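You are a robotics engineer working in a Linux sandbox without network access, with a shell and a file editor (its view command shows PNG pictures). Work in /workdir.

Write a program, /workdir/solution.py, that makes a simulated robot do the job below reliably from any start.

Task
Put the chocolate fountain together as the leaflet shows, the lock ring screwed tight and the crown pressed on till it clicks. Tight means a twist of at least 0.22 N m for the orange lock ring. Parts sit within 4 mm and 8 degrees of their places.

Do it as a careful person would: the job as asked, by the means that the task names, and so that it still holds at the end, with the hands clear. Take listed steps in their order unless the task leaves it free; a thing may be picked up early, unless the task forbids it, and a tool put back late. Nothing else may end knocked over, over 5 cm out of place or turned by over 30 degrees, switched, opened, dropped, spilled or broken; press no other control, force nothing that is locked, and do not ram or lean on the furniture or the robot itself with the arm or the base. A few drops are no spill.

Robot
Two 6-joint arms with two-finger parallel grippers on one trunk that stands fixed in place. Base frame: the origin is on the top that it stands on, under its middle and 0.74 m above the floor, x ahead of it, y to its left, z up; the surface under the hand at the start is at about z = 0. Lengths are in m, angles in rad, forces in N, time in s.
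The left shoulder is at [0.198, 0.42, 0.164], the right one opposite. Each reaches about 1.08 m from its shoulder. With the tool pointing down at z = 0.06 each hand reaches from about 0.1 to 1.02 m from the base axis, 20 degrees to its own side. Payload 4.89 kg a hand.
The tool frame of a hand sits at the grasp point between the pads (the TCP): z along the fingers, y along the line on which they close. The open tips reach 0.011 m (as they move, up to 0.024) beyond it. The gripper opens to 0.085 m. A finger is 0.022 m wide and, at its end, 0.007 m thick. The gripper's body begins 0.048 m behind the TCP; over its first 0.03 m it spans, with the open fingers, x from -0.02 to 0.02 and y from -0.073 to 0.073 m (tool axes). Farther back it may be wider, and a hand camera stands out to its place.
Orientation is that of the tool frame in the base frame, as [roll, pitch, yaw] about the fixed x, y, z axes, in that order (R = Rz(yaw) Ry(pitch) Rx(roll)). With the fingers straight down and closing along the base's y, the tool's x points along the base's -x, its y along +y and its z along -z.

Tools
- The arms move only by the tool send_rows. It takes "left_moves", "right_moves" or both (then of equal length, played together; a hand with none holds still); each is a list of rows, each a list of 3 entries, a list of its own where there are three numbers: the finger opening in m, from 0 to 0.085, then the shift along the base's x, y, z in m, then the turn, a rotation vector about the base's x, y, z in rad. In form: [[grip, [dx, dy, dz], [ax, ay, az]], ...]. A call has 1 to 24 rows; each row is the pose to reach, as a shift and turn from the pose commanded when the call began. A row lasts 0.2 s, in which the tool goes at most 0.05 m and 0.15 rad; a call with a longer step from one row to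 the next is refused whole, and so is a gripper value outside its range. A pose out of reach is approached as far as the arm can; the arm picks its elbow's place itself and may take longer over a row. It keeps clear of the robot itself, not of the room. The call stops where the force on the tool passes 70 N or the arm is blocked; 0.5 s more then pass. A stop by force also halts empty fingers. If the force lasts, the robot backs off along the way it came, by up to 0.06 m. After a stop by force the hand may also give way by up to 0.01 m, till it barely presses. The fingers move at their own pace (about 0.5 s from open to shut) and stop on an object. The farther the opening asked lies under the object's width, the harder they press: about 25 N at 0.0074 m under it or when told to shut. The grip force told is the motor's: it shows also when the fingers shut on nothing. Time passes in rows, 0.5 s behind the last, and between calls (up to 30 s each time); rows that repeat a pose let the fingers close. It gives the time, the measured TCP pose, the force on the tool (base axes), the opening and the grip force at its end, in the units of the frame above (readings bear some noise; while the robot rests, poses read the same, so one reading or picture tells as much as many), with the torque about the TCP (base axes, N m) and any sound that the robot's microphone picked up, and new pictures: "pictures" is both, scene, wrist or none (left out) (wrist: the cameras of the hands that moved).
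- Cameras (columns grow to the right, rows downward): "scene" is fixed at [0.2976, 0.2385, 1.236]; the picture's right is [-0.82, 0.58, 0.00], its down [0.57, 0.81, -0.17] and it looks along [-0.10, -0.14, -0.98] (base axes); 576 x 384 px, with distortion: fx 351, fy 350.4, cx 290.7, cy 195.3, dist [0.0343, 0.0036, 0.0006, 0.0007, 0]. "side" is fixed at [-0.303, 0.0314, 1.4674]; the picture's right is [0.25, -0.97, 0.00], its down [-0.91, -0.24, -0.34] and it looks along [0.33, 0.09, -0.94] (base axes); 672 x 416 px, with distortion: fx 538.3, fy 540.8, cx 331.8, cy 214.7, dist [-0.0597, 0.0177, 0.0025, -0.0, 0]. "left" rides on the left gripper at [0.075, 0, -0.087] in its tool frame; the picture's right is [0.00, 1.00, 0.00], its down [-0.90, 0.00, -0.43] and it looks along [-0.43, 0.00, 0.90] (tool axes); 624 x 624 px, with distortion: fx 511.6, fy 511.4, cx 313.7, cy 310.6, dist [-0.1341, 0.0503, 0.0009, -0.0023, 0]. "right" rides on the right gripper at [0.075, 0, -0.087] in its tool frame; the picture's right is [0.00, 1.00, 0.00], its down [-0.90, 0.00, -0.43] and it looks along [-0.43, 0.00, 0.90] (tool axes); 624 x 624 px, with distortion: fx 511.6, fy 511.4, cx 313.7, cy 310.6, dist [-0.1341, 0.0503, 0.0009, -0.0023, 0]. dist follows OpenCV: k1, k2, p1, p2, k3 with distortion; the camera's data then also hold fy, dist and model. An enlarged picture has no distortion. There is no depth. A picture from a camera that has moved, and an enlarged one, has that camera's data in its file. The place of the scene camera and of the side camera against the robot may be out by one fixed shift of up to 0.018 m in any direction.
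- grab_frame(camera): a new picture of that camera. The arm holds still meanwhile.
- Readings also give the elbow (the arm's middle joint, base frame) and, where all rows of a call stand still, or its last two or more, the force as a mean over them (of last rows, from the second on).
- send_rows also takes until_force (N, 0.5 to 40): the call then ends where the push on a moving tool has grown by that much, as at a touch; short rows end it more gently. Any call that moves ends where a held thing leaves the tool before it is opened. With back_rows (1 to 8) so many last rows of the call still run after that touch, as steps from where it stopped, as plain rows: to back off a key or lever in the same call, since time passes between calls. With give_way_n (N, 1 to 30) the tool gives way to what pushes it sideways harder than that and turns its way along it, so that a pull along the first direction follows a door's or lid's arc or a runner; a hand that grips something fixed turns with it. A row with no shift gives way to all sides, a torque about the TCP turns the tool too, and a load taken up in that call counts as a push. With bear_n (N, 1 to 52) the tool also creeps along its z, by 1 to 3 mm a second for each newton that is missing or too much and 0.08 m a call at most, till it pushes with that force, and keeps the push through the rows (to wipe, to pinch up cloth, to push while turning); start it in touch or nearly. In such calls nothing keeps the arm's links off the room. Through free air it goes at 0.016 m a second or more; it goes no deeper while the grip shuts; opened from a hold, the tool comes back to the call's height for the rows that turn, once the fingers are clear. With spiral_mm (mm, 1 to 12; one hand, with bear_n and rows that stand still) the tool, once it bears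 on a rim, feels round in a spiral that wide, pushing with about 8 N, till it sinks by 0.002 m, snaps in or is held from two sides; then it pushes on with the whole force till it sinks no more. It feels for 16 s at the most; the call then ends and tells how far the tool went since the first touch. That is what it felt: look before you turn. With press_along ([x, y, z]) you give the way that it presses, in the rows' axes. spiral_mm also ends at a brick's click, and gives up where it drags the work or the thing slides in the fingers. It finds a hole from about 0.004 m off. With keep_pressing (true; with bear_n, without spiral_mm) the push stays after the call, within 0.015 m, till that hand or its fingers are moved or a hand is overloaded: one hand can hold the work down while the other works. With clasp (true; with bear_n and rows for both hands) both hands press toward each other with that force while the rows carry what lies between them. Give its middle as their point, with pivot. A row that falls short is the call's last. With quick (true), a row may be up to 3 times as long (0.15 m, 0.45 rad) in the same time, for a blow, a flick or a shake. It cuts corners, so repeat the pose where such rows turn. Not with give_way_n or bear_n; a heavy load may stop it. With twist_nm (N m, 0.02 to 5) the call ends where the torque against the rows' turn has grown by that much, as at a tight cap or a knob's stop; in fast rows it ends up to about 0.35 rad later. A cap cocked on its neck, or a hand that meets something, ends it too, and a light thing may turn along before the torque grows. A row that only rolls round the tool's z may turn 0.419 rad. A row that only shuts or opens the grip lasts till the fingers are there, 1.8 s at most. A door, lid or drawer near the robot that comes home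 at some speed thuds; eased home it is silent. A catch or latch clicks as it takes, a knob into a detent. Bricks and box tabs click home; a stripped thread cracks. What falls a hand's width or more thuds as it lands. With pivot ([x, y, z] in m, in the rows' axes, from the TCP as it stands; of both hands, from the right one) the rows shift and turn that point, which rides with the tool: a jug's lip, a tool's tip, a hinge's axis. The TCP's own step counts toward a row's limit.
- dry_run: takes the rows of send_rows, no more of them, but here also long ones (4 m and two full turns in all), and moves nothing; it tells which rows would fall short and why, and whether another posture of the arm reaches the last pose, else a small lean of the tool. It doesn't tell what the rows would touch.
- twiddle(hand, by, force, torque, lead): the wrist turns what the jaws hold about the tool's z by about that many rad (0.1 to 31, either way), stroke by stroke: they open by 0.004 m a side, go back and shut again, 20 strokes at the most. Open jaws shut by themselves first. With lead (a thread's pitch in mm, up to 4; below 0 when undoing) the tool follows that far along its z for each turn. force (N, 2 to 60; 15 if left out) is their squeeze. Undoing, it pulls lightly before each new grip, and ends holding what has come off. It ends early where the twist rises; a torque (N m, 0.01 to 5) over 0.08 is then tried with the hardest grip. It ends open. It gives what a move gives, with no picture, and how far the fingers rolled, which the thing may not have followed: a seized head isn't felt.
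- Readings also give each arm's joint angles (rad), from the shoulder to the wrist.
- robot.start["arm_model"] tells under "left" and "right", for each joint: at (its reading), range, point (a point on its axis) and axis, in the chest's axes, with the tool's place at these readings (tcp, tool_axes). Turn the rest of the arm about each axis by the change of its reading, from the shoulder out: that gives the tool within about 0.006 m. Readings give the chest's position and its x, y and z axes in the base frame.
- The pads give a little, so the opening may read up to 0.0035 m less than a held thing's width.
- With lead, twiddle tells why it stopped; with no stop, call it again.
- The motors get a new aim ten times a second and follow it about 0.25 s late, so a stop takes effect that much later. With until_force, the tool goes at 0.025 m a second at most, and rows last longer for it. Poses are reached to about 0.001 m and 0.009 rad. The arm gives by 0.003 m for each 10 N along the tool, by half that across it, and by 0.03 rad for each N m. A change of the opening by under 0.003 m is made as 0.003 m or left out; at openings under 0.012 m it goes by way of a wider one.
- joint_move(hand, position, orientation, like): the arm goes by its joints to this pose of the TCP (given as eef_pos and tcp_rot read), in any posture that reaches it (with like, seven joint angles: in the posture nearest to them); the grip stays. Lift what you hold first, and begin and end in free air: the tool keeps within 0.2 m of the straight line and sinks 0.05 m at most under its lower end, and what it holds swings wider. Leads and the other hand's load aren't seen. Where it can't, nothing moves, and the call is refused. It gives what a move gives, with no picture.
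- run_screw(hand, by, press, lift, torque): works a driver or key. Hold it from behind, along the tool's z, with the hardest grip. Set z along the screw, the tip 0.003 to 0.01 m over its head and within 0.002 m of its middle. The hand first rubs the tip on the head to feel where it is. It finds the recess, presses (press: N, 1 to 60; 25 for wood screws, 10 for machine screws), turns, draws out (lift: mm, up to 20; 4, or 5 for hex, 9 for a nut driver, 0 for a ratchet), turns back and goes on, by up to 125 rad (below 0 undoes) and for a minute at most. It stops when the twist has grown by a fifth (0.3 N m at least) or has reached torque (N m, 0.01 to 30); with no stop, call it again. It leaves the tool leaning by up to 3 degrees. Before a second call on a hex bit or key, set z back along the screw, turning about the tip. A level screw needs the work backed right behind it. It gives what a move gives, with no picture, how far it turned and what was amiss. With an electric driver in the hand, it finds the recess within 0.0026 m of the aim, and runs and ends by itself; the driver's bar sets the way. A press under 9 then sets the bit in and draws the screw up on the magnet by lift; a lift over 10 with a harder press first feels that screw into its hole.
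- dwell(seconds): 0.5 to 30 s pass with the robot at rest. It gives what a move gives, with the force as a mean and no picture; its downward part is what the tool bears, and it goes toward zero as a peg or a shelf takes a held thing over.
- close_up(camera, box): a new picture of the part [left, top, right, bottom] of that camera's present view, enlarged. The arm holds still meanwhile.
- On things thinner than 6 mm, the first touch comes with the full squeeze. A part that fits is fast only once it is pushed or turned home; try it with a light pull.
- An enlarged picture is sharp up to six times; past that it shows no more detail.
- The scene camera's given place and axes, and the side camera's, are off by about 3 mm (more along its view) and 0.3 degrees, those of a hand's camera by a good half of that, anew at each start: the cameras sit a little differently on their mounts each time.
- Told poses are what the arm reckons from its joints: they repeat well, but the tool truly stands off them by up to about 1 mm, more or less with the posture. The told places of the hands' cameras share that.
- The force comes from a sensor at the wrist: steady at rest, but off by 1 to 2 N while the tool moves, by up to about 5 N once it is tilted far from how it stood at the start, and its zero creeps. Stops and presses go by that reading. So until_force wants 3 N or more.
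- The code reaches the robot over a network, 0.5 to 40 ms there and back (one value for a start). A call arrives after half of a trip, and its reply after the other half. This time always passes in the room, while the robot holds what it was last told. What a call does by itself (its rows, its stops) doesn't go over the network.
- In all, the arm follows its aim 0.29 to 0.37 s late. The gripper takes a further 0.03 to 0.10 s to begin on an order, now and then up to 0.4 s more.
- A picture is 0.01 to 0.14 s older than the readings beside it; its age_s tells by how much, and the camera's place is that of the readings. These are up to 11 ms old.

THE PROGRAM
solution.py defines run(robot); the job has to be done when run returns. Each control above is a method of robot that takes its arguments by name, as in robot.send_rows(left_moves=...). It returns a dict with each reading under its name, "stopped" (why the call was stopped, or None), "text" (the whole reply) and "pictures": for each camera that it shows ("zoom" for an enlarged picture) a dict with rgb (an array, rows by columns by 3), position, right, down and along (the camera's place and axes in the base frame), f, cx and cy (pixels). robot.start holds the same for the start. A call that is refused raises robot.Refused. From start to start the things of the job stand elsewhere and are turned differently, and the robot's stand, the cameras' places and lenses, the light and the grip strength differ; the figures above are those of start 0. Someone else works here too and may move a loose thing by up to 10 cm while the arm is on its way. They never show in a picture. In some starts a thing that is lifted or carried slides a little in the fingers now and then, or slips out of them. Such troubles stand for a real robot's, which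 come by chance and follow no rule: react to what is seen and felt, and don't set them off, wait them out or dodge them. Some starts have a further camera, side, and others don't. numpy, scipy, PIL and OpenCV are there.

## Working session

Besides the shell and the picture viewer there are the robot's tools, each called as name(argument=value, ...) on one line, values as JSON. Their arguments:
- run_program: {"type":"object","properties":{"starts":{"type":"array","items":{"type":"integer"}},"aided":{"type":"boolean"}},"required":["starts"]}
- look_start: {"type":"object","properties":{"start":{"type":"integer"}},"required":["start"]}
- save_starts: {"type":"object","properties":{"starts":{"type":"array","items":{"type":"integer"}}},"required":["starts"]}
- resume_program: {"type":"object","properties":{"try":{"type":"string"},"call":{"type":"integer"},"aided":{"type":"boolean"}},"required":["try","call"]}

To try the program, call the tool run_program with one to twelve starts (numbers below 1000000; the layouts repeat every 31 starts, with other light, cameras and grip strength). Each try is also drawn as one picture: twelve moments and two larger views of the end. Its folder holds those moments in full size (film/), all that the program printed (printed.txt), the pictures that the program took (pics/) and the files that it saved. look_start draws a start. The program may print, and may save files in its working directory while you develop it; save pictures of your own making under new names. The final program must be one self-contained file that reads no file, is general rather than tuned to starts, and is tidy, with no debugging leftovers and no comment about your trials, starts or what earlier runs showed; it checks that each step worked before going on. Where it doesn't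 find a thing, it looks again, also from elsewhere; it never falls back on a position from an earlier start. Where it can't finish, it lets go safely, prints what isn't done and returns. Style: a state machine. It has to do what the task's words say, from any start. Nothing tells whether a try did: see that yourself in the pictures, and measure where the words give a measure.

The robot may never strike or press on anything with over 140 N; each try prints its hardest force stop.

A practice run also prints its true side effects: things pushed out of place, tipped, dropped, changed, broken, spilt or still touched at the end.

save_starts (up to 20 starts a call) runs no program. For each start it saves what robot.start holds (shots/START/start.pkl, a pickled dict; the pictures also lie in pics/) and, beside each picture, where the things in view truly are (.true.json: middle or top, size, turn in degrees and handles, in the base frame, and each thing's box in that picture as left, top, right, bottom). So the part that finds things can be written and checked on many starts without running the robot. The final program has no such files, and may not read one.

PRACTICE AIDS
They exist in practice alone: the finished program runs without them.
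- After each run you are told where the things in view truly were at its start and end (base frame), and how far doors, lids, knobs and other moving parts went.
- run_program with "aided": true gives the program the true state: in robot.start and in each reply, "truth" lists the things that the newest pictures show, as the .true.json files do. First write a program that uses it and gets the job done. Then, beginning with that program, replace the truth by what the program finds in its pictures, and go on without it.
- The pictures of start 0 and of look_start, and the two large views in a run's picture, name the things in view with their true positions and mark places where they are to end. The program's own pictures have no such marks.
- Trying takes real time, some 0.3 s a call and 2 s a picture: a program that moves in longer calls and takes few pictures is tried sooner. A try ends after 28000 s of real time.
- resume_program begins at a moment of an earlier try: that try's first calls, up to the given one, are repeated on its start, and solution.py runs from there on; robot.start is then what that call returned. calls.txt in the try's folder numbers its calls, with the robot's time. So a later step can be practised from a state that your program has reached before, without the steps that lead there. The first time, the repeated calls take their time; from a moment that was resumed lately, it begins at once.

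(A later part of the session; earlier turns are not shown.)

```bash
cd /workdir && cat src/15_vision.py
```

```text
# ------------------------------------------------------------------------------------------------------ seeing

FOUND = 0.85                # the least merit of a match that is taken for real from close by


class Lens:
    def __init__(self, picture):
        self.focal = np.array([picture["f"], picture.get("fy", picture["f"])])
        self.centre = np.array([picture["cx"], picture["cy"]])
        self.distortion = np.array(picture.get("dist", np.zeros(5)), float)
        self.shape = picture["rgb"].shape[:2]

    def project(self, points):
        """The pixels (column, row) of points in the camera's axes."""
        x, y = np.moveaxis(np.clip(points[..., :2] / np.maximum(points[..., 2:], 1e-6), -1.3, 1.3), -1, 0)
        k1, k2, p1, p2, k3 = self.distortion
        r2 = x * x + y * y
        stretch = 1 + r2 * (k1 + r2 * (k2 + r2 * k3))
        bent = [x * stretch + 2 * p1 * x * y + p2 * (r2 + 2 * x * x), y * stretch + 2 * p2 * x * y + p1 * (r2 + 2 * y * y)]
        return np.stack(bent, axis=-1) * self.focal + self.centre

    def rays(self, pixels):
        """Directions, in the camera's axes, that these pixels look along."""
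        rays = np.ones((len(pixels), 3))
        rays[:, :2] = 0
        for _ in range(8):
            rays[:, :2] += (pixels - self.project(rays)) / self.focal
        return unit(rays)


def nearest(pixels, shape):
    """The rows and columns of the nearest pixels; beyond the picture's border, those at the border."""
    return tuple(np.clip(pixels[..., 1 - i] + 0.5, 0, shape[i] - 1).astype(int) for i in (0, 1))


def pick(image, pixels):
    return image[nearest(pixels, image.shape)]


def colour_masks(rgb):
    """Which pixels have which colour. The green table serves as the reference for the camera's tint."""
    light = np.log(cv2.GaussianBlur(rgb.astype(np.float32), (0, 0), 1.2) + 6)
    red, blue = light[..., 0] - light[..., 1], light[..., 2] - light[..., 1]
    table = (red < -0.11) & (blue < 0.02) & (blue > red - 0.02)
    level = light[..., 1] - (np.median(light[table][:, 1]) if table.sum() > 500 else 4.5)
    orange = (red > 0.55) & (blue < -0.3)
    purple = (blue > 0.3) & (red > -0.1)
    plain = ~(table | orange | purple)
    return {"table": table & (level > -1.0), "orange": orange, "purple": purple, "dark": plain & (level < -0.1),
            "steel": plain & (level > -0.45), "white": plain & (level > -0.1) & (red < 0.3) & (blue > -0.36)}


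@dataclass
class Match:
    """Where a solid was seen, and which share of its edges and of its faces looked as they should."""
    pose: Pose
    edges: float = 0.0
    colour: float = 0.0
    doubt: float = np.inf       # how far its place may be off

    @property
    def merit(self):
        return self.edges + 0.5 * self.colour

    @property
    def confirms(self):
        """Is it good enough for a thing that was expected about there?"""
        return self.merit > FOUND or self.edges > 0.6


class View:
    """A picture, the pose of its camera, and the mask of those pixels that the robot does not hide."""

    WAYS = 8
    EDGE = 0.03

    def __init__(self, lens, camera, rgb, clear):
        self.lens, self.camera, self.rgb, self.clear = lens, camera, rgb, clear
        self.colours = colour_masks(rgb)
        self.light = cv2.GaussianBlur(np.log(rgb.astype(np.float32) + 20), (0, 0), 0.8)

    def project(self, points):
        return self.lens.project(self.camera.inward(points))

    def pixel_size(self, point):
        return length(point - self.camera.p) / self.lens.focal[0]

    @cached_property
    def reduced(self):
        """The same view with a third of the pixels each way."""
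        rgb, hidden = (cv2.resize(image, None, fx=1 / 3, fy=1 / 3, interpolation=cv2.INTER_AREA)
                       for image in (self.rgb, 255 * (~self.clear).astype(np.uint8)))
        (f, fy), (cx, cy) = self.lens.focal / 3, (self.lens.centre - 1) / 3
        lens = Lens({"rgb": rgb, "f": f, "fy": fy, "cx": cx, "cy": cy, "dist": self.lens.distortion})
        return View(lens, self.camera, rgb, hidden == 0)

    @cached_property
    def edge_maps(self):
        """For each way that an edge may face: near 1 close to such an edge, near 0 on plain or busy ground."""
        by_column, by_row = (cv2.Sobel(self.light, cv2.CV_32F, *order, scale=1 / 8) for order in ((1, 0), (0, 1)))
        angles = np.pi * np.arange(self.WAYS, dtype=np.float32) / self.WAYS
        slopes = np.array([length(by_column * np.cos(a) + by_row * np.sin(a)) for a in angles])
        edges = np.clip((slopes - 1.6 * np.roll(slopes, self.WAYS // 2, axis=0) - 0.01) / (1.5 * self.EDGE), 0, 1)
        spread = np.array([cv2.dilate(edge, np.ones((3, 3))) for edge in edges])
        return (spread - 0.6 * np.roll(spread, self.WAYS // 2, axis=0)) * self.clear

    def _outline(self, solid, pose, spacing):
        """Edge points, some pixels apart, and the ways across them in the picture."""
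        count = np.clip(0.126 / (spacing * self.pixel_size(pose.p)), 16, 480 / spacing)
        points, tangents = solid.outline(pose.inward(self.camera.p), count)
        points = pose.outward(points)
        along = unit(self.project(points + 0.2 * MM * tangents @ pose.R.T) - self.project(points))
        return points, along[:, ::-1] * [-1, 1]

    def search(self, solid, colour, pose, shifts):
        """The best match of the solid at this pose, moved by one of the shifts."""
        points, across = self._outline(solid, pose, 10)
        ways = np.round(np.arctan2(across[:, 1], across[:, 0]) * self.WAYS / np.pi).astype(int) % self.WAYS
        pixels = self.project(points + shifts[:, None])
        rows, columns = nearest(pixels, self.clear.shape)
        edges = self._share(self.edge_maps[ways, rows, columns], self.clear[rows, columns])
        best = np.argsort(-edges)[:12]
        colours = self._colour_contrast(solid, colour, pose, points, shifts[best])
        choice = np.argmax(edges[best] + 0.5 * colours)
        return Match(pose.shifted(shifts[best[choice]]), edges[best[choice]], colours[choice])

    @staticmethod
    def _share(good, shown):
        """The good share of what shows. It counts for less where little shows."""
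        return (good * shown).sum(axis=-1) / np.maximum(shown.sum(axis=-1), 0.35 * shown.shape[-1] + 1)

    def _colour_contrast(self, solid, colour, pose, outline, shifts):
        """The share of the solid's faces that has the colour, less the share of its surroundings that has it."""
        faces = self.project(pose.outward(solid.surface(pose.inward(self.camera.p))) + shifts[:, None])
        hull = cv2.convexHull(self.project(outline).astype(np.float32))[:, 0]
        hull = np.vstack([hull, hull[:1]])
        gone = np.r_[0, np.cumsum(length(np.diff(hull, axis=0)))]
        rim = np.column_stack([np.interp(np.arange(40) * gone[-1] / 40, gone, side) for side in hull.T])
        rim += 6 * unit(np.roll(rim, -1, axis=0) - np.roll(rim, 1, axis=0))[:, ::-1] * [1, -1]
        around = rim + (self.project(pose.p + shifts) - self.project(pose.p))[:, None]
        inside, outside = (self._share(pick(self.colours[colour], pixels), pick(self.clear, pixels))
                           for pixels in (faces, around))
        return inside - outside

    def _edge_offsets(self, pixels, across, reach):
        """How far the nearest clear edge lies from each pixel, and how clear it is (0 to 1)."""
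        steps = np.arange(-reach - 1, reach + 1.1, 0.5)
        lines = (pixels[:, None] + steps[:, None] * across[:, None]).astype(np.float32)
        light = cv2.remap(self.light, lines, None, cv2.INTER_LINEAR, borderMode=cv2.BORDER_REPLICATE)
        slope = length(light[:, 2:] - light[:, :-2])
        before, here, after = slope[:, :-2], slope[:, 1:-1], slope[:, 2:]
        merit = np.sqrt(here) * ((here >= before) & (here > after)) * np.exp(-(steps[2:-2] / reach) ** 2)
        best = np.arange(len(pixels)), merit.argmax(axis=1)
        vertex = 0.25 * (after - before)[best] / np.maximum((2 * here - before - after)[best], 1e-6)
        strength = np.clip(here[best] / self.EDGE - 0.6, 0, 1) * (merit[best] > 0)
        return steps[2:-2][best[1]] + np.clip(vertex, -0.25, 0.25), strength

    def fit(self, solid, colour, pose, shifts, turns=(), pivot=0.0):
        """Lay the solid's outline on the picture's edges.

        The solid is free to move along the shifts, and to turn by the turns about the point of its axis at the
        height pivot. The length of each of these vectors tells how much is to be expected.
        """
        shifts, turns = np.reshape(shifts, (-1, 3)), np.reshape(turns, (-1, 3))
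        gone = np.zeros(len(shifts) + len(turns))
        for reach in (5, 4, 3, 2, 2, 2):
            points, across = self._outline(solid, pose, 4)
            pixels = self.project(points)
            shown = pick(self.clear, pixels)
            if shown.sum() < 20:
                return Match(pose)
            offsets, strength = self._edge_offsets(pixels, across, reach)
            hinge = pose.outward(pivot * UP)
            motions = [shift + 0 * points for shift in shifts] + [np.cross(axis, points - hinge) for axis in turns]
            effects = np.stack([dot(self.project(points + 0.01 * m) - pixels, across) * 100 for m in motions], axis=1)
            step = 0 * gone
            for _ in range(4):
                misses = offsets - effects @ step
                weights = 0.3 * shown * strength / (1 + (misses / (0.3 * reach)) ** 2)
                firmness = effects.T @ (weights[:, None] * effects) + np.eye(len(gone))
                step = np.linalg.solve(firmness, effects.T @ (weights * offsets) - gone)
            gone += step
            spin = turn(step[len(shifts):] @ turns)
            pose = Pose(hinge + spin @ (pose.p - hinge) + step[:len(shifts)] @ shifts, spin @ pose.R)
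        spread = shifts.T @ np.linalg.inv(firmness)[:len(shifts), :len(shifts)] @ shifts
        return Match(pose, self._share(strength * (np.abs(misses) < 1), shown),
                     self._colour_contrast(solid, colour, pose, points, np.zeros((1, 3)))[0], np.sqrt(np.trace(spread)))

    def scan(self, part, rest, cells):
        """Matches, the best first, of a part that rests on one of the table's cells as it does at the origin."""
        mark = rest.outward(0.8 * part.solid.height * UP)
        reach = int(0.7 * min(part.solid.radius, 0.03) / self.pixel_size(cells.mean(axis=0) + mark)) + 5
        coloured = cv2.blur((self.colours[part.colour] & self.clear).astype(np.float32), (2 * reach + 1,) * 2) > 0.1
        cells = cells[pick(coloured & self.clear, self.project(cells + mark))]
        tiles = np.round(cells / 0.06)
        matches = []
        for tile in np.unique(tiles, axis=0):
            inside = cells[np.all(tiles == tile, axis=1)]
            middle = inside.mean(axis=0)
            shifts = (inside[:, None] - middle + square(0.005, 0.0025)).reshape(-1, 3)
            matches.append(self.search(part.solid, part.colour, rest.shifted(middle), shifts))
        return sorted(matches, key=lambda match: -match.merit)

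    def scan_lying(self, part, cells):
        """Matches, the best first, of a slender part that lies on one of the table's cells."""
        solid, coloured = part.solid, self.colours[part.colour] & self.clear
        middles = cells + 0.8 * solid.radius * UP
        middles = middles[pick(coloured, self.project(middles))]
        streaks = []
        for heading in circle(72)[:36] if len(middles) else ():
            line = middles[:, None] + np.linspace(-0.42, 0.42, 7)[:, None] * solid.height * heading
            on, left, right = (pick(coloured, self.project(line + side * np.cross(UP, heading))).mean(axis=1)
                               for side in (0, solid.radius + 0.008, -solid.radius - 0.008))
            merits = on - np.maximum(left, right)
            streaks.append((merits.max(), flat(middles[merits.argmax()]), heading))
        streaks.sort(key=lambda streak: -streak[0])
        matches = [self.search(solid, part.colour, solid.lying(way).shifted(middle), square(0.024, 0.002))
                   for merit, middle, heading in streaks[:8] if merit > 0.5 for way in (heading, -heading)]
        return sorted(matches, key=lambda match: -match.merit)

    def locate(self, solid, colour, poses, shifts, turns=(), pivot=0.0, reach=0.012):
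        """Search round the poses along the first two of the shifts, then fit the best match."""
        coarse = self.reduced if self.pixel_size(poses[0].p) < 0.8 * MM else self
        steps = square(reach, 1.3 * coarse.pixel_size(poses[0].p))[:, :2] @ unit(np.array(shifts[:2]))
        match = max((coarse.search(solid, colour, pose, steps) for pose in poses), key=lambda match: match.merit)
        for view in (coarse, self if solid.ripple < 2 * self.pixel_size(poses[0].p) else coarse):
            match = view.fit(solid, colour, match.pose, shifts, turns, pivot)
        return match

    def locate_resting(self, part, pose):
        """A loose part that rests in about this pose. A slender one may lean in its hole, or be propped up."""
        solid, spot = part.solid, flat(part.solid.middle(pose))
        sliding, middle = np.diag([3, 3, 0.2]) * MM, solid.MIDDLE * solid.height

        def locate(poses, *freedom):
            return self.locate(solid, part.colour, poses, *freedom, pivot=middle)

        if pose.lies:
            step = min(4 * MM / solid.height, 0.1)
            headings = [turn(angle * UP) @ unit(flat(pose.axis)) for angle in np.arange(-3, 4) * step]
            plain = locate([solid.lying(way).shifted(spot) for way in headings], sliding, [step * UP])
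        elif pose.stands:
            plain = max((locate([Pose(spot + floor * UP)], sliding) for floor in part.floors), key=lambda match: match.merit)
        else:
            plain = locate([solid.upside_down.shifted(spot)], sliding)
        if not solid.slender or plain.pose.stands and plain.pose.p[2] < BLOCK_FLOOR / 2:
            return plain
        if pose.lies:
            heading = unit(flat(plain.pose.axis))
            poses = [solid.tipped(way, dip).shifted(spot) for way in headings[1::2] for dip in np.arange(-7, 8) * 0.06]
            askew = locate(poses, 3 * MM * np.eye(3), [step * UP, 0.04 * np.cross(UP, heading)])
        else:
            axes = [unit(UP + slope) for slope in square(0.105, 0.03) if length(slope) < 0.11]
            poses = [Pose.along(spot + (BLOCK_FLOOR + middle) * UP - middle * axis, axis) for axis in axes]
            askew = locate(poses, sliding, 0.02 * np.eye(3)[:2])
        return askew if askew.edges > plain.edges + 0.05 else plain
```

```bash
cd /workdir && cat src/20_robot_model.py src/30_room.py
```

```text
# ------------------------------------------------------------------------------------------ the robot's shape

SHOULDER_HEIGHT, UPPER_ARM, FOREARM, WRIST_SIDE, WRIST_LINK, HAND_LENGTH = 0.164, 0.425, 0.392, 0.134, 0.1, 0.2422
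JOINT_MARGIN = 0.06
FULL_OPENING = 0.085
PAD_HALF_WIDTH = 0.011
GAZE = 0.22                 # the middle of what the fingers leave free of a picture lies this far from the tool's z

# The outline (x, z) of the hand's underside between the fingers, in the tool frame.
UNDERSIDE = np.array([(-0.055, -0.082), (-0.02, -0.078), (-0.02, -0.048), (0.02, -0.048), (0.02, -0.078), (0.098, -0.078)])

# The camera mast between the arms as capsules (starts, ends, radii): its foot, its neck, its pole and its plate.
MAST = (np.array([[(0, 0, 0), (0, 0, 0.03), (0, 0, 0.09)] + [(-0.15, y, 0.099) for y in (-0.018, 0, 0.018)]]),
        np.array([[(0, 0, 0.03), (0, 0, 0.07), (-0.22, 0, 1)] + [(0.066, y, 0.099) for y in (-0.018, 0, 0.018)]]),
        np.array([0.053, 0.04, 0.025, 0.012, 0.012, 0.012]))


def fingertip(opening):
    """How far the fingertips reach beyond the TCP: the fingers swing on links 57 mm long."""
    return 0.011 + 0.94 * (np.sqrt(0.05715 ** 2 - (opening / 2 - 0.0049) ** 2) - 0.043)


def hand_spheres(opening):
    """Spheres (x, y, z, radius) that cover the hand, in the tool frame."""
    half, tip = opening / 2, fingertip(opening)
    spheres = [(0, 0, z, 0.04) for z in (-0.125, -0.16, -0.2)]
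    spheres += [(0.081, 0, -0.098, 0.024), (0.05, 0, -0.112, 0.015), (-0.04, 0, -0.1, 0.026), (0, 0, -0.072, 0.024)]
    for side in (-1, 1):
        spheres += [(0, side * 0.03, -0.072, 0.024), (0, side * 0.055, -0.068, 0.022),
                    (0, side * (half / 2 + 0.037), -0.046, 0.02), (0, side * (half + 0.02), tip - 0.046, 0.018),
                    (0, side * (half + 0.006), tip - 0.022, 0.014), (0.006, side * (half + 0.003), tip - 0.005, 0.007),
                    (-0.006, side * (half + 0.003), tip - 0.005, 0.007)]
    return np.array(spheres)


def finger_blocks(opening):
    """The corners of convex blocks that cover the fingers, in the tool frame."""
    half, tip = opening / 2, fingertip(opening)
    sections = [(0.012, [(half - 0.001, tip + 0.001), (half + 0.009, tip + 0.001), (half - 0.001, -0.06),
                         (half + 0.02, -0.06)]),
                (0.014, [(half + 0.004, tip - 0.012), (half + 0.016, tip - 0.012), (half + 0.02, tip - 0.04),
                         (half + 0.004, tip - 0.04)]),
                (0.02, [(half, tip - 0.04), (half + 0.028, tip - 0.036), (half / 2 + 0.058, -0.046), (0.075, -0.07),
                        (0.004, -0.06)])]
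    return [np.array([(x, side * y, z) for y, z in section for x in (-depth, depth)])
            for depth, section in sections for side in (-1, 1)]


class Kinematics:
    """One six-joint arm in its working posture: elbow up, wrist outward. The two arms mirror each other."""

    def __init__(self, model):
        self.foot = flat(model["point"][0])
        self.mirror = -np.sign(self.foot[1])
        self.limits = self.six(model["range"])

    @staticmethod
    def six(values):
        """The robot tells of seven joints, of which the third is fixed."""
        return np.delete(np.array(values, float), 2, axis=0)

    def _heading(self, q1):
        ahead = np.stack([np.cos(q1), self.mirror * np.sin(q1), 0 * q1], axis=-1)
        return ahead, self.mirror * np.cross(UP, ahead)

    def solve(self, places, axes):
        """Joint angles (n, 6) for tool poses; a row is NaN where its pose is out of reach."""
        tool_x, tool_z = axes[..., 0], axes[..., 2]
        wrist = places - HAND_LENGTH * tool_z - self.foot
        with np.errstate(invalid="ignore"):
            q1 = (np.arctan2(self.mirror * wrist[:, 1], wrist[:, 0])
                  - np.arcsin((WRIST_SIDE / length(wrist[:, :2]))))
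            ahead, side = self._heading(q1)
            dip = np.arctan2(-dot(tool_z, ahead), -tool_z[..., 2])
            link = np.cos(dip)[:, None] * ahead - np.sin(dip)[:, None] * UP
            out = dot(wrist, ahead) - WRIST_LINK * np.cos(dip)
            high = wrist[:, 2] - SHOULDER_HEIGHT + WRIST_LINK * np.sin(dip)
            q3 = np.arccos((out ** 2 + high ** 2 - UPPER_ARM ** 2 - FOREARM ** 2) / (2 * UPPER_ARM * FOREARM))
            q2 = np.arctan2(out, high) - np.arctan2(FOREARM * np.sin(q3), UPPER_ARM + FOREARM * np.cos(q3))
            q5 = np.arccos(dot(tool_z, side))
            q6 = np.arctan2(-self.mirror * dot(tool_x, np.cross(tool_z, link)), -dot(tool_x, link))
        q = np.stack([q1, q2, q3, q2 + q3 - dip, q5, q6], axis=1)
        usable = np.all((q > self.limits[:, 0] + JOINT_MARGIN) & (q < self.limits[:, 1] - JOINT_MARGIN), axis=1)
        usable &= (length(wrist[:, :2]) > WRIST_SIDE + 0.012) & (q3 > 0.25) & (np.abs(q5 - np.pi / 2) < 1.25)
        q[~usable] = np.nan
        return q

    def solve_poses(self, poses):
        return self.solve(np.array([pose.p for pose in poses]), np.array([pose.R for pose in poses]))

    def forward(self, q):
        """Tool places, tool axes and the links' capsules (starts, ends, radii) for joint angles (n, 6).

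        The capsules are: foot, base, shoulder, upper arm, forearm, elbow and the two wrist links.
        """
        q1, q2, q3, q4, q5, q6 = (q[:, [i]] for i in range(6))
        ahead, side = self._heading(q1[:, 0])
        foot = self.foot + 0 * ahead
        shoulder = foot + SHOULDER_HEIGHT * UP
        elbow = shoulder + UPPER_ARM * (np.sin(q2) * ahead + np.cos(q2) * UP)
        wrist = elbow + FOREARM * (np.sin(q2 + q3) * ahead + np.cos(q2 + q3) * UP)
        dip = q2 + q3 - q4
        link = np.cos(dip) * ahead - np.sin(dip) * UP
        tool_z = np.cos(q5) * side - np.sin(q5) * (np.sin(dip) * ahead + np.cos(dip) * UP)
        tool_x = -np.cos(q6) * link - self.mirror * np.sin(q6) * np.cross(tool_z, link)
        knee = wrist + WRIST_SIDE * side
        places = knee + WRIST_LINK * link + HAND_LENGTH * tool_z
        capsules = [(foot, foot + 0.02 * UP, 0.075), (foot + 0.06 * UP, foot + 0.184 * UP, 0.06),
                    (shoulder + 0.038 * side, shoulder + 0.158 * side, 0.06),
                    (shoulder + 0.138 * side, elbow + 0.138 * side, 0.05),
                    (elbow + 0.007 * side, wrist + 0.007 * side, 0.038),
                    (elbow + 0.02 * side, elbow + 0.155 * side, 0.06),
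                    (wrist - 0.013 * side, wrist + 0.127 * side, 0.04),
                    (knee - 0.01 * link, knee + 0.11 * link, 0.04)]
        starts, ends, radii = zip(*capsules)
        axes = np.stack([tool_x, np.cross(tool_z, tool_x), tool_z], axis=2)
        return places, axes, (np.stack(starts, axis=1), np.stack(ends, axis=1), np.array(radii))


def beads(capsules, which, count):
    """Spheres strung along some of the capsules: centres (n, spheres, 3) and radii."""
    starts, ends, radii = capsules
    share = np.linspace(0, 1, count)[None, None, :, None]
    centres = starts[:, which, None] * (1 - share) + ends[:, which, None] * share
    return centres.reshape(len(starts), -1, 3), np.repeat(radii[which], count)


def gaps_to_capsules(centres, radii, capsules, which=slice(None)):
    """The least gap (n,) between spheres and capsules."""
    starts, ends, thickness = capsules
    distance = segment_distance(centres, starts[:, which], ends[:, which])
    return (distance - radii[:, None] - thickness[which]).min(axis=(1, 2))


def screened(eye, points, centres, radii):
    """Does one of the spheres lie between the eye and each of the points?"""
    along = unit(points - eye) @ (centres - eye).T
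    near = dot(centres - eye, centres - eye) - along ** 2 < radii ** 2
    return np.any(near & (along > 0) & (along < length(points - eye)[:, None]), axis=1)


# --------------------------------------------------------------------------------------- the room and paths

LEAFLET_WIDTH, LEAFLET_DEPTH, LEAFLET_HEIGHT = 0.42, 0.193, 0.265
CLUTTER_HEIGHT = 0.16       # nothing loose on the table is taller


@dataclass
class Room:
    """What an arm has to keep clear of, apart from itself."""
    other_arm: tuple            # its capsules
    posts: np.ndarray           # upright cylinders on the table: x, y, radius, height
    leaflet: Pose               # the middle of its lower edge, x pointing away from the robot; or None
    bounds: np.ndarray          # the least and the greatest x and y

    def gaps(self, centres, radii):
        """The least gap (n,) between spheres and the things on the table or the walls."""
        gap = np.minimum(centres[..., :2] - self.bounds[0], self.bounds[1] - centres[..., :2]).min(axis=-1)
        if len(self.posts):
            beside = length(centres[..., None, :2] - self.posts[:, :2]) - self.posts[:, 2]
            above = centres[..., None, 2] - self.posts[:, 3]
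            outside = np.hypot(np.maximum(beside, 0), np.maximum(above, 0))
            gap = np.minimum(gap, (outside + np.minimum(np.maximum(beside, above), 0)).min(axis=-1))
        if self.leaflet is not None:
            x, y, z = np.moveaxis(self.leaflet.inward(centres), -1, 0)
            face = (z * LEAFLET_DEPTH - x * LEAFLET_HEIGHT) / np.hypot(LEAFLET_DEPTH, LEAFLET_HEIGHT)
            sides = [face, -x, x - LEAFLET_DEPTH, z - LEAFLET_HEIGHT, np.abs(y) - LEAFLET_WIDTH / 2 - 0.01]
            gap = np.minimum(gap, np.max(sides, axis=0))
        return (gap - radii).min(axis=1)

    def spare(self, spheres, mast, other_arm, things):
        """The room (n,) that spheres have beyond these margins."""
        return np.min([gaps_to_capsules(*spheres, MAST) - mast, gaps_to_capsules(*spheres, self.other_arm) - other_arm,
                       self.gaps(*spheres) - things], axis=0)


class Planner:
    """Tells how much room one arm has in given postures, and finds paths between them."""

    LINK_MARGIN = 0.033

    def __init__(self, kinematics, room, hand_room, opening, load=None):
        """The hand's room lacks those things that the hand is meant to work on."""
        self.kinematics, self.room, self.hand_room = kinematics, room, hand_room
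        self.hand = hand_spheres(opening)
        self.load = np.zeros((0, 4)) if load is None else load

    def clearance(self, q):
        """The room to spare (n,) beyond the needed margins; below zero, a posture is not allowed."""
        spare = np.full(len(q), -1.0)
        valid = np.flatnonzero(~np.isnan(q[:, 0]))
        for first in range(0, len(valid), 400):
            rows = valid[first:first + 400]
            spare[rows] = self._clearance(q[rows])
        return spare

    def _clearance(self, q):
        places, axes, own = self.kinematics.forward(q)
        hand, load = ((places[:, None] + np.einsum("nij,kj->nki", axes, spheres[:, :3]), spheres[:, 3])
                      for spheres in (self.hand, self.load))
        wrist = beads(own, [6, 7], 5)
        links = beads(own, [2, 3, 4, 5], 7)
        gaps = [gaps_to_capsules(*hand, own, slice(0, 5)) - 0.026,
                gaps_to_capsules(*wrist, own, slice(0, 4)) - 0.045,
                (hand[0][..., 2] - hand[1])[:, hand[1] > 0.015].min(axis=1) - 0.008,
                (wrist[0][..., 2] - wrist[1]).min(axis=1) - 0.045]
        gaps += [self.hand_room.spare(hand, mast=0.008, other_arm=0.035, things=0.005),
                 self.room.spare(wrist, mast=0.035, other_arm=0.045, things=0.03),
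                 self.room.spare(links, mast=0.045, other_arm=0.045, things=self.LINK_MARGIN)]
        if len(self.load):
            gaps += [gaps_to_capsules(*load, own, slice(0, 5)) - 0.02,
                     self.hand_room.spare(load, mast=0.0, other_arm=0.02, things=0.004)]
        return np.min(gaps, axis=0)

    def clearance_of(self, poses):
        return self.clearance(self.kinematics.solve_poses(poses))

    def barred(self, a, b):
        """Does something by the arm's foot keep its shoulder from swinging between the postures a and b?"""
        headings = np.arange(-np.pi, np.pi, 0.03)
        shoulders = beads(self.kinematics.forward(np.outer(headings, np.eye(6)[0]))[2], [2], 7)
        blocked = headings[self.room.gaps(*shoulders) < self.LINK_MARGIN - 0.001]
        low, high = np.minimum(a[..., 0], b[..., 0]) + 0.1, np.maximum(a[..., 0], b[..., 0]) - 0.1
        return np.searchsorted(blocked, low) < np.searchsorted(blocked, high)

    def _upright_leg(self, q, height):
        """The postures on the way straight up from q to a height."""
        places, axes, _ = self.kinematics.forward(q[None])
        rise = height - places[0, 2]
        if rise < 0.005:
            return q[None]
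        steps = np.linspace(0, rise, int(rise / 0.012) + 2)[1:, None]
        leg = self.kinematics.solve(places + steps * UP, np.repeat(axes, len(steps), axis=0))
        return np.unwrap(np.vstack([q, leg]), axis=0)

    @staticmethod
    def _swing(a, b):
        weight = np.array([1.0, 1.0, 1.0, 0.6, 0.6, 0.3])
        return np.linspace(a, b, int(np.max(np.abs(b - a) * weight) / 0.025) + 2)

    def _lowest(self, q):
        places, axes, _ = self.kinematics.forward(q)
        spheres = np.vstack([self.hand, self.load])
        return (places[:, None, 2] + axes[:, 2] @ spheres[:, :3].T - spheres[:, 3]).min(axis=1)

    def route(self, start, goal):
        """Postures (n, 6) that lead up from start, across and down to goal; or None."""
        if self.barred(start, goal):
            return None
        ends = np.array([start, goal])
        near_ends = np.minimum(self.clearance(ends) - 0.003, 0.0)
        top = self.kinematics.forward(ends)[0][:, 2].max()
        legs = []
        for height in [top] + [h for h in (0.16, 0.22, 0.28, 0.34, 0.4, 0.46, 0.52) if h > top + 0.02]:
            up, down = self._upright_leg(start, height), self._upright_leg(goal, height)
            if self.clearance(up).min() >= near_ends[0] and self.clearance(down).min() >= near_ends[1]:
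                legs.append((up, down))
        legs.append((start[None], goal[None]))
        for wanted in (0.02, 0.0):
            for up, down in legs:
                across = self._swing(up[-1], down[-1])
                if self._passable(across, wanted):
                    return np.vstack([up, across, down[::-1]])
        for via in self._detours(start, goal):
            for up, down in legs[::-2]:
                first, second = self._swing(up[-1], via), self._swing(via, down[-1])
                if self._passable(first, 0.0) and self._passable(second, 0.0):
                    return np.vstack([up, first, second, down[::-1]])
        return None

    def _passable(self, q, wanted):
        """Is there the wanted room all along? Close to its ends a swing may be as tight and low as they are."""
        places = self.kinematics.forward(q)[0]
        gone = np.stack([length(places - places[end]) + 0.1 * np.abs(q - q[end]).max(axis=1) for end in (0, -1)])
        lowest = self._lowest(q)
        if np.any(lowest < np.minimum(CLUTTER_HEIGHT + 0.015, (lowest[[0, -1], None] - 0.03 + 0.5 * gone).min(axis=0))):
            return False
        spare = self.clearance(q)
        return np.all(spare >= np.minimum(wanted, (spare[[0, -1], None] - 0.004 + 0.1 * gone).min(axis=0)))

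    def _detours(self, start, goal):
        """Free postures to pass through, those that lengthen the way least first."""
        spread = np.array([0.7, 0.4, 0.4, 0.5, 0.4, 0.8])
        q = (start + goal) / 2 + spread * np.random.default_rng(0).normal(size=(500, 6))
        q = self.kinematics.solve(*self.kinematics.forward(q)[:2])
        q = q[self.clearance(q) > 0.02]
        return q[np.argsort(length(q - start) + length(q - goal))][:40]
```

```bash
cd /workdir && cat src/40_arm.py src/50_table.py
```

```text
# ------------------------------------------------------------------------------------------------------ an arm

class Setback(Exception):
    """A step did not go as meant."""


@dataclass
class Hold:
    """A part between the fingers."""
    part: Part
    pose: Pose                  # its pose in the tool frame
    rest: Pose                  # the pose in which it is to be put down, were that at the origin

    def spheres(self):
        """Spheres (x, y, z, radius) that cover the part, in the tool frame."""
        solid = self.part.solid
        if solid.slender:
            radius = solid.radius
            centres = np.linspace(radius, solid.height - radius, 9)[:, None] * UP
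        else:
            radius = solid.height / 2
            centres = (solid.radius - 0.7 * radius) * circle(16) + radius * UP
        return np.column_stack([self.pose.outward(centres), np.full(len(centres), radius)])

    def tool_for(self, foot, yaw):
        """The tool pose, with this heading, that holds the part as it would rest on a point."""
        tool = self.rest.carry(self.pose.inverse)
        return Pose(foot, turn((yaw - np.arctan2(-tool.R[0, 1], tool.R[1, 1])) * UP)).carry(tool)

    def shortfall(self):
        """How far above its seat a tier has to be let go, lest the hand meet the top of the column."""
        if self.part.mouth < COLUMN.seat + COLUMN.solid.height - MM:
            return 0.0
        outline = np.concatenate(np.linspace(UNDERSIDE[:-1], UNDERSIDE[1:], 30))
        points = self.pose.inward(np.insert(outline, 1, 0.0, axis=1))
        lowest = points[length(points[:, :2]) < 0.016, 2].min(initial=1.0)
        return max(self.part.mouth + 3 * MM - lowest - self.part.seat, 0.0)


def camera_of(picture):
    axes = np.stack([picture["right"], picture["down"], picture["along"]], axis=1)
    return Pose(np.array(picture["position"], float), Rotation.from_matrix(axes).as_matrix())


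class Arm:
    """One arm with its fingers and its camera."""

    ROW_SHIFT, ROW_TURN, ROW_TIME, ROWS = 0.043, 0.125, 0.2, 24
    COARSE = 4                  # masks are worked out for every so many pixels

    def __init__(self, robot, name):
        self.robot, self.name = robot, name
        self.reply = robot.start
        self.kinematics = Kinematics(robot.start["arm_model"][name])
        self.grip = FULL_OPENING
        self.hold = None
        self.sounds = ""
        picture = robot.start["pictures"][name]
        self.lens = Lens(picture)
        self.mount = self.pose.relate(camera_of(picture))
        self.calibrated = False
        rows, columns = np.mgrid[tuple(slice(self.COARSE / 2 - 0.5, size, self.COARSE) for size in self.lens.shape)]
        self.rays = self.lens.rays(np.column_stack([columns.ravel(), rows.ravel()])).reshape(*rows.shape, 3)

    def read(self, what):
        return np.array(self.reply[f"{self.name}_{what}"], float)

    @property
    def pose(self):
        return Pose(self.read("eef_pos"), Rotation.from_euler("xyz", self.read("tcp_rot")).as_matrix())

    @property
    def joints(self):
        return Kinematics.six(self.read("joint angles"))

    @property
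    def opening(self):
        return float(np.clip(self.read("grip_width"), 0, FULL_OPENING))

    @property
    def yaw(self):
        across = self.pose.R[:, 1]
        return np.arctan2(-across[0], across[1])

    @property
    def held_pose(self):
        return self.pose.carry(self.hold.pose)

    def grips(self, width):
        """Is something of this width between the shut fingers?"""
        return self.opening > width - 0.005

    def way_to(self, pose):
        """How far the joint that turns most has to turn to reach the pose."""
        return np.abs(self.kinematics.solve_poses([pose]) - self.joints).max()

    def handiest(self, poses, costs):
        """The poses of finite cost, the cheap and near ones first."""
        costs = costs + 0.06 * np.nan_to_num(np.abs(self.kinematics.solve_poses(poses) - self.joints)).sum(axis=1)
        return [poses[i] for i in np.argsort(costs) if costs[i] < np.inf]

    def send(self, rows, **options):
        """Send rows of (shift, turn). Tells why the call was stopped, if it was."""
        moves = [[self.grip, np.round(shift, 5).tolist(), np.round(spin, 5).tolist()] for shift, spin in rows]
        self.reply = self.robot.send_rows(**{f"{self.name}_moves": moves}, **options)
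        self.sounds += str(self.reply.get("heard") or "")
        return self.reply["stopped"]

    def stand(self, rows, **options):
        return self.send([(np.zeros(3), np.zeros(3))] * rows, **options)

        self.grip = float(np.clip(opening, 0, FULL_OPENING))
        self.stand(2)

    def follow(self, poses, pace=1.0, **options):
        """Go through the poses in turn, starting and ending gently. Tells why it was stopped, if it was."""
        poses = [self.pose] + poses
        places = np.array([pose.p for pose in poses])
        axes = Rotation.from_matrix([pose.R for pose in poses])
        legs = np.maximum(length(np.diff(places, axis=0)) / self.ROW_SHIFT,
                          (axes[1:] * axes[:-1].inv()).magnitude() / self.ROW_TURN)
        gone = np.r_[0, np.cumsum(legs / pace + 1e-6)]
        ends = np.linspace(0, gone[-1], int(gone[-1] / (self.ROWS - 4)) + 2)
        for begin, end in zip(ends, ends[1:]):
            count = int(end - begin) + (3 if end - begin > 0.5 else 1)
            speeds = np.minimum(np.minimum(np.arange(1, count + 1), np.arange(count, 0, -1)), 2)
            marks = np.minimum(begin + (end - begin) * np.cumsum(speeds) / speeds.sum(), end)
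            start = self.pose
            shifts = np.column_stack([np.interp(marks, gone, places[:, i]) for i in range(3)]) - start.p
            spins = (Slerp(gone, axes)(marks) * Rotation.from_matrix(start.R).inv()).as_rotvec()
            stopped = self.send(zip(shifts, spins), **options)
            if stopped:
                return stopped
            if length(self.pose.p - start.p - shifts[-1]) > 0.008 or length(
                    rotvec_of(turn(spins[-1]) @ start.R @ self.pose.R.T)) > 0.05:
                raise Setback(f"the {self.name} arm fell short of its aim")
        return None

    def move(self, poses, pace=1.0):
        """Follow poses through free air."""
        stopped = self.follow(poses, pace)
        if stopped:
            raise Setback(f"the {self.name} arm was stopped: {stopped}")

    def feel(self, pose, speed, force):
        """Go slowly to a pose, or till a touch. Tells whether there was one."""
        stopped = self.follow([pose], speed * self.ROW_TIME / self.ROW_SHIFT, until_force=force)
        if stopped and "as was asked" not in stopped:
            raise Setback(f"the {self.name} arm was stopped: {stopped}")
        return bool(stopped)

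    def unshaded(self):
        """The mask of those pixels that neither the fingers nor what they hold can hide."""
        shade = np.zeros(self.lens.shape, np.uint8)
        for corners in finger_blocks(self.opening):
            pixels = self.lens.project(self.mount.inward(corners))
            cv2.fillConvexPoly(shade, cv2.convexHull(np.round(pixels).astype(np.int32)), 1)
        shade[[0, -1]] = shade[:, [0, -1]] = 1
        return cv2.dilate(shade, np.ones((7, 7))) == 0

    def enlarged(self, coarse_mask):
        """A mask over the camera's rays as one over its pixels, with a margin."""
        mask = cv2.dilate(coarse_mask.reshape(self.rays.shape[:2]).astype(np.uint8), np.ones((3, 3)))
        return cv2.resize(mask, self.lens.shape[::-1], interpolation=cv2.INTER_NEAREST) > 0

    def past_load(self):
        """The mask of those pixels that look past, or through the bore of, the part in the hand."""
        if self.hold is None:
            return np.ones(self.lens.shape, bool)
        camera = self.hold.pose.relate(self.mount)
        far = camera.outward(0.4 * self.rays.reshape(-1, 3))
        pieces = [self.hold.part.solid.blocks(camera.p, piece) for piece in np.array_split(far, 12)]
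        return ~self.enlarged(np.concatenate(pieces))

    def view(self, clear):
        """The picture of the last reply."""
        return View(self.lens, self.pose.carry(self.mount), self.reply["pictures"][self.name]["rgb"], clear)

    def gazing(self, point, distance, yaw, slant):
        """The tool pose from which the camera looks at a point, slanting forward from the vertical."""
        axes = tool_axes(yaw, slant - GAZE)
        return Pose(point - distance * tool_axes(yaw, slant)[:, 2] - axes @ self.mount.p, axes)


# ------------------------------------------------------------------------------------- what is on the table

SIGHT = 0.76                # up to this distance a hand's camera tells the parts apart


class TableMap:
    """Which cells of the table top the cameras have seen, which from near enough, and which of them were bare."""

    CELL = 0.01

    def __init__(self):
        x, y = np.meshgrid(np.arange(-0.15, 1.0, self.CELL), np.arange(-1.0, 1.1, self.CELL), indexing="ij")
        self.points = np.stack([x, y, 0 * x], axis=-1)
        self.work_area = (1.0 * ((x > 0) & (x < 0.62) & (y > -0.55) & (y < 0.72))
                          + 0.25 * ((x > -0.08) & (x < 0.8) & (y > -0.65) & (y < 0.85)))
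        self.seen = np.zeros(x.shape, bool)
        self.searched = np.zeros(x.shape, bool)
        self.bare = np.zeros(x.shape, bool)

    def note(self, view):
        pixels = view.project(self.points)
        self.seen |= pick(view.clear, pixels)
        self.bare |= pick(view.clear & view.colours["table"], pixels)
        well_inside = cv2.erode(view.clear.astype(np.uint8), np.ones((31, 31))) > 0
        self.searched |= pick(well_inside, pixels) & (length(self.points - view.camera.p) < SIGHT)

    def at(self, layer, points):
        return pick(layer.T, (points[..., :2] - self.points[0, 0, :2]) / self.CELL)

    def solid_patches(self):
        """The middles of the patches of bare table that are too big to be specks."""
        return self.points[cv2.erode(self.bare.astype(np.uint8), np.ones((5, 5))) > 0]

    def find_leaflet(self):
        """The pose of the leaflet's lower edge: a long, straight border with bare table before and beside it."""
        along = np.linspace(-0.48, 0.48, 15) * LEAFLET_WIDTH
        covered = [(x, y, 0) for x in (0.012, 0.05, 0.12) for y in along]
        free = [(x, y, 0) for x in (-0.012, -0.03) for y in along]
        free += [(x, side * (LEAFLET_WIDTH / 2 + 0.02), 0) for x in np.linspace(-0.01, 0.04, 8) for side in (-1, 1)]
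        taken = self.seen & ~self.bare
        places = self.points[taken & (self.points[..., 0] > 0.3) & (np.abs(self.points[..., 1]) < 0.6)]
        best, leaflet = 0.55, None
        for yaw in np.radians(np.arange(-36, 37, 3)) if len(places) else ():
            axes = turn(yaw * UP)
            merit = (self.at(taken, places[:, None] + covered @ axes.T).mean(axis=1)
                     * self.at(self.bare, places[:, None] + free @ axes.T).mean(axis=1))
            if merit.max() > best:
                best, leaflet = merit.max(), Pose(places[merit.argmax()], axes)
        return leaflet


class Workplace:
    """Both arms and what is known of the things round them."""

    # Joint angles that keep an arm out of the way: turned outward, or else drawn up high.
    BERTHS = np.array([[np.radians(heading), -0.15, elbow, elbow - 0.15, np.pi / 2, 0.0]
                       for elbow, headings in ((1.55, (-50, -35, -70)), (1.0, (-20, -90, -5, 15, 35, 50))) for heading in headings])

    def __init__(self, robot):
        self.robot = robot
        self.arms = [Arm(robot, "left"), Arm(robot, "right")]
        self.table = TableMap()
        self.leaflet = None
        self.places = {}            # the poses of the loose parts and of the base
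        self.fallen = set()         # parts that have slipped out of the fingers
        self.fitted = [BASE]
        self.berths = {}
        reached = np.vstack([self.spheres_of(arm, arm.joints)[0] for arm in self.arms])[:, :2]
        self.bounds = np.array([[-1.0, reached[:, 1].min() - 0.12], reached.max(axis=0) + 0.06])
        self.bounds = np.array([np.minimum(self.bounds[0], [-1.0, -0.72]), np.maximum(self.bounds[1], [0.72, 0.65])])

    def other(self, arm):
        return self.arms[1 - self.arms.index(arm)]

    @staticmethod
    def spheres_of(arm, joints):
        """Centres and radii of spheres that cover an arm's links and its hand."""
        places, axes, capsules = arm.kinematics.forward(joints[None])
        centres, radii = beads(capsules, list(range(8)), 7)
        hand = hand_spheres(arm.opening)
        return np.vstack([centres[0], places + hand[:, :3] @ axes[0].T]), np.r_[radii, hand[:, 3]]

    def screens(self, arm, joints):
        """Spheres that can block the view of an arm in this posture: its links, the other arm and the mast."""
        mast = beads(MAST, list(range(6)), 24)
        own = beads(arm.kinematics.forward(joints[None])[2], list(range(5)), 9)
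        centres, radii = self.spheres_of(self.other(arm), self.other(arm).joints)
        return np.vstack([mast[0][0], own[0][0], centres]), np.r_[mast[1], own[1], radii]

    def on_fountain(self, pose):
        return length(flat(pose.p - self.places[BASE].p)) < 0.02

    def posts(self, without=()):
        """Upright cylinders (x, y, radius, height) that cover the fountain and the loose parts."""
        posts = []
        for part, pose in self.places.items():
            if part in without:
                continue
            if pose.lean > 0.3:
                spots = pose.outward(np.linspace(0, part.solid.height, 8)[:, None] * UP)
                posts += [(x, y, part.solid.radius, z + part.solid.radius) for x, y, z in spots]
            else:
                posts += [(*pose.p[:2], radius, height + (piece.seat if part is BASE else pose.p[2]))
                          for piece in (self.fitted if part is BASE else [part]) for radius, height in piece.solid.steps]
        return np.array(posts)

    def planner(self, arm, without=(), hold=None, opening=None, other_parked=False):
        """A planner for the arm as it is, or with another load or opening, or with the other arm parked."""
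        other = self.other(arm)
        places, axes, links = other.kinematics.forward((self.berths[other] if other_parked else other.joints)[None])
        hand = hand_spheres(other.opening)
        if other.hold is not None:
            hand = np.vstack([hand, other.hold.spheres()])
        balls = (places + hand[:, :3] @ axes[0].T)[None]
        capsules = tuple(np.hstack(both) for both in zip(links, (balls, balls, hand[:, 3])))
        hold = hold or arm.hold
        rooms = [Room(capsules, self.posts(left_out), self.leaflet, self.bounds) for left_out in ((), without)]
        return Planner(arm.kinematics, *rooms, arm.opening if opening is None else opening, hold and hold.spheres())

    def path(self, arm, goal):
        """Tool poses that lead the arm to the goal, or None."""
        joints = arm.kinematics.solve_poses([goal])[0]
        route = None if np.isnan(joints[0]) else self.planner(arm).route(arm.joints, joints)
        if route is None:
            return None
        places, axes, _ = arm.kinematics.forward(route)
        return [Pose(*pose) for pose in zip(places[1:-1], axes[1:-1])] + [goal]

    def travel(self, arm, goals):
        """Take the arm to the first of the goals that there is a way to, and tell which that is."""
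        for goal in goals:
            path = self.path(arm, goal)
            if path:
                arm.move(path)
                return goal
        raise Setback(f"the {arm.name} arm finds no way")

    def foreseen(self, part, done=False):
        """The workplace as it will be when a part's turn has come, or when it is done."""
        later = copy(self)
        later.fitted = LEAFLET_ORDER[:LEAFLET_ORDER.index(part) + done]
        later.places = {other: pose for other, pose in self.places.items() if other not in later.fitted[1:]}
        return later

    def free_berths(self, arm):
        """The berths that the arm has a way to, and that the fountain will not grow into."""
        now, later = self.planner(arm), self.foreseen(CROWN, done=True).planner(arm)
        free = np.minimum(now.clearance(self.BERTHS), later.clearance(self.BERTHS)) > 0.002
        return (joints for joints in self.BERTHS[free] if now.route(arm.joints, joints) is not None)

    def choose_berths(self):
        for arm in self.arms:
            self.berths[arm] = next(self.free_berths(arm), arm.joints)

    def berthings(self):
        """Set the berths in each of the possible ways in turn, the best first."""
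        self.choose_berths()
        yield
        for berths in zip_longest(*(islice(self.free_berths(arm), 1, None) for arm in self.arms)):
            self.berths.update({arm: berth for arm, berth in zip(self.arms, berths) if berth is not None})
            yield

    def park(self, arm):
        if np.abs(self.berths[arm] - arm.joints).max() > 0.05:
            places, axes, _ = arm.kinematics.forward(self.berths[arm][None])
            self.travel(arm, [Pose(places[0], axes[0])])

    def park_both(self):
        """One arm may have to make way before the other can get to its best berth."""
        for arm in self.arms + self.arms[:1]:
            self.choose_berths()
            self.park(arm)

    def look(self, arm):
        """A new view from the arm's camera. The part in its hand counts as hiding what is behind it."""
        arm.stand(1, pictures="wrist")
        camera = arm.pose.carry(arm.mount)
        robot_parts = screened(camera.p, camera.outward(arm.rays.reshape(-1, 3)), *self.screens(arm, arm.joints))
        view = arm.view(arm.unshaded() & arm.past_load() & ~arm.enlarged(robot_parts))
        self.table.note(view)
        return view

    def visible_shares(self, arm, poses, points, weights, margin=1):
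        """Which share of the weighted points the camera would see from each tool pose; 0 if it can't go there."""
        joints = arm.kinematics.solve_poses(poses)
        clear = cv2.erode((arm.unshaded() & arm.past_load()).astype(np.uint8), np.ones((margin, margin))) > 0
        shares = np.zeros(len(poses))
        for i in np.flatnonzero(self.planner(arm).clearance(joints) > 0.005):
            camera = poses[i].carry(arm.mount)
            shown = np.flatnonzero(pick(clear, arm.lens.project(camera.inward(points))) & (length(points - camera.p) < SIGHT))
            shares[i] = weights[shown][~screened(camera.p, points[shown], *self.screens(arm, joints[i]))].sum()
        return shares / weights.sum()

    def overlook(self, wanted, earlier):
        """Take a view from high up that shows much of the wanted cells of the table, from elsewhere than the earlier."""
        points, weights = (layer[::3, ::3][wanted[::3, ::3] > 0] for layer in (self.table.points, wanted))
        offers = []
        for arm in self.arms:
            poses = [arm.gazing(np.array([x, y, 0.0]), 0.56, yaw, slant)
                     for x in (0.1, 0.25, 0.4, 0.55) for y in np.arange(-0.5, 0.7, 0.165)
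                     for yaw in np.arange(8) * np.pi / 4 for slant in (0.0, 0.35)]
            poses = [pose for pose in poses if all(length(pose.outward(arm.mount.p) - eye) > 0.08 for eye in earlier)]
            shares = self.visible_shares(arm, poses, points, weights, 33)
            offers += [(share / (1 + 0.08 * arm.way_to(pose)), arm, pose) for share, pose in zip(shares, poses) if share > 0]
        return self.look_from_best(offers)

    def look_from_best(self, offers):
        """Take a view from the best of the offered (merit, arm, tool pose) that there is a way to."""
        for _, arm, pose in sorted(offers, key=lambda offer: -offer[0])[:12]:
            path = self.path(arm, pose)
            if path:
                arm.move(path)
                return self.look(arm)
        raise Setback("no camera gets to where it is needed")

    def update_bounds(self):
        """Walls may stand right behind the table's edges; to the right there is some more room."""
        patches = self.table.solid_patches()[:, :2]
        if len(patches):
            self.bounds[0, 1] = min(self.bounds[0, 1], patches[:, 1].min() - 0.15)
            self.bounds[1] = np.maximum(self.bounds[1], patches.max(axis=0) + 0.03)
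```

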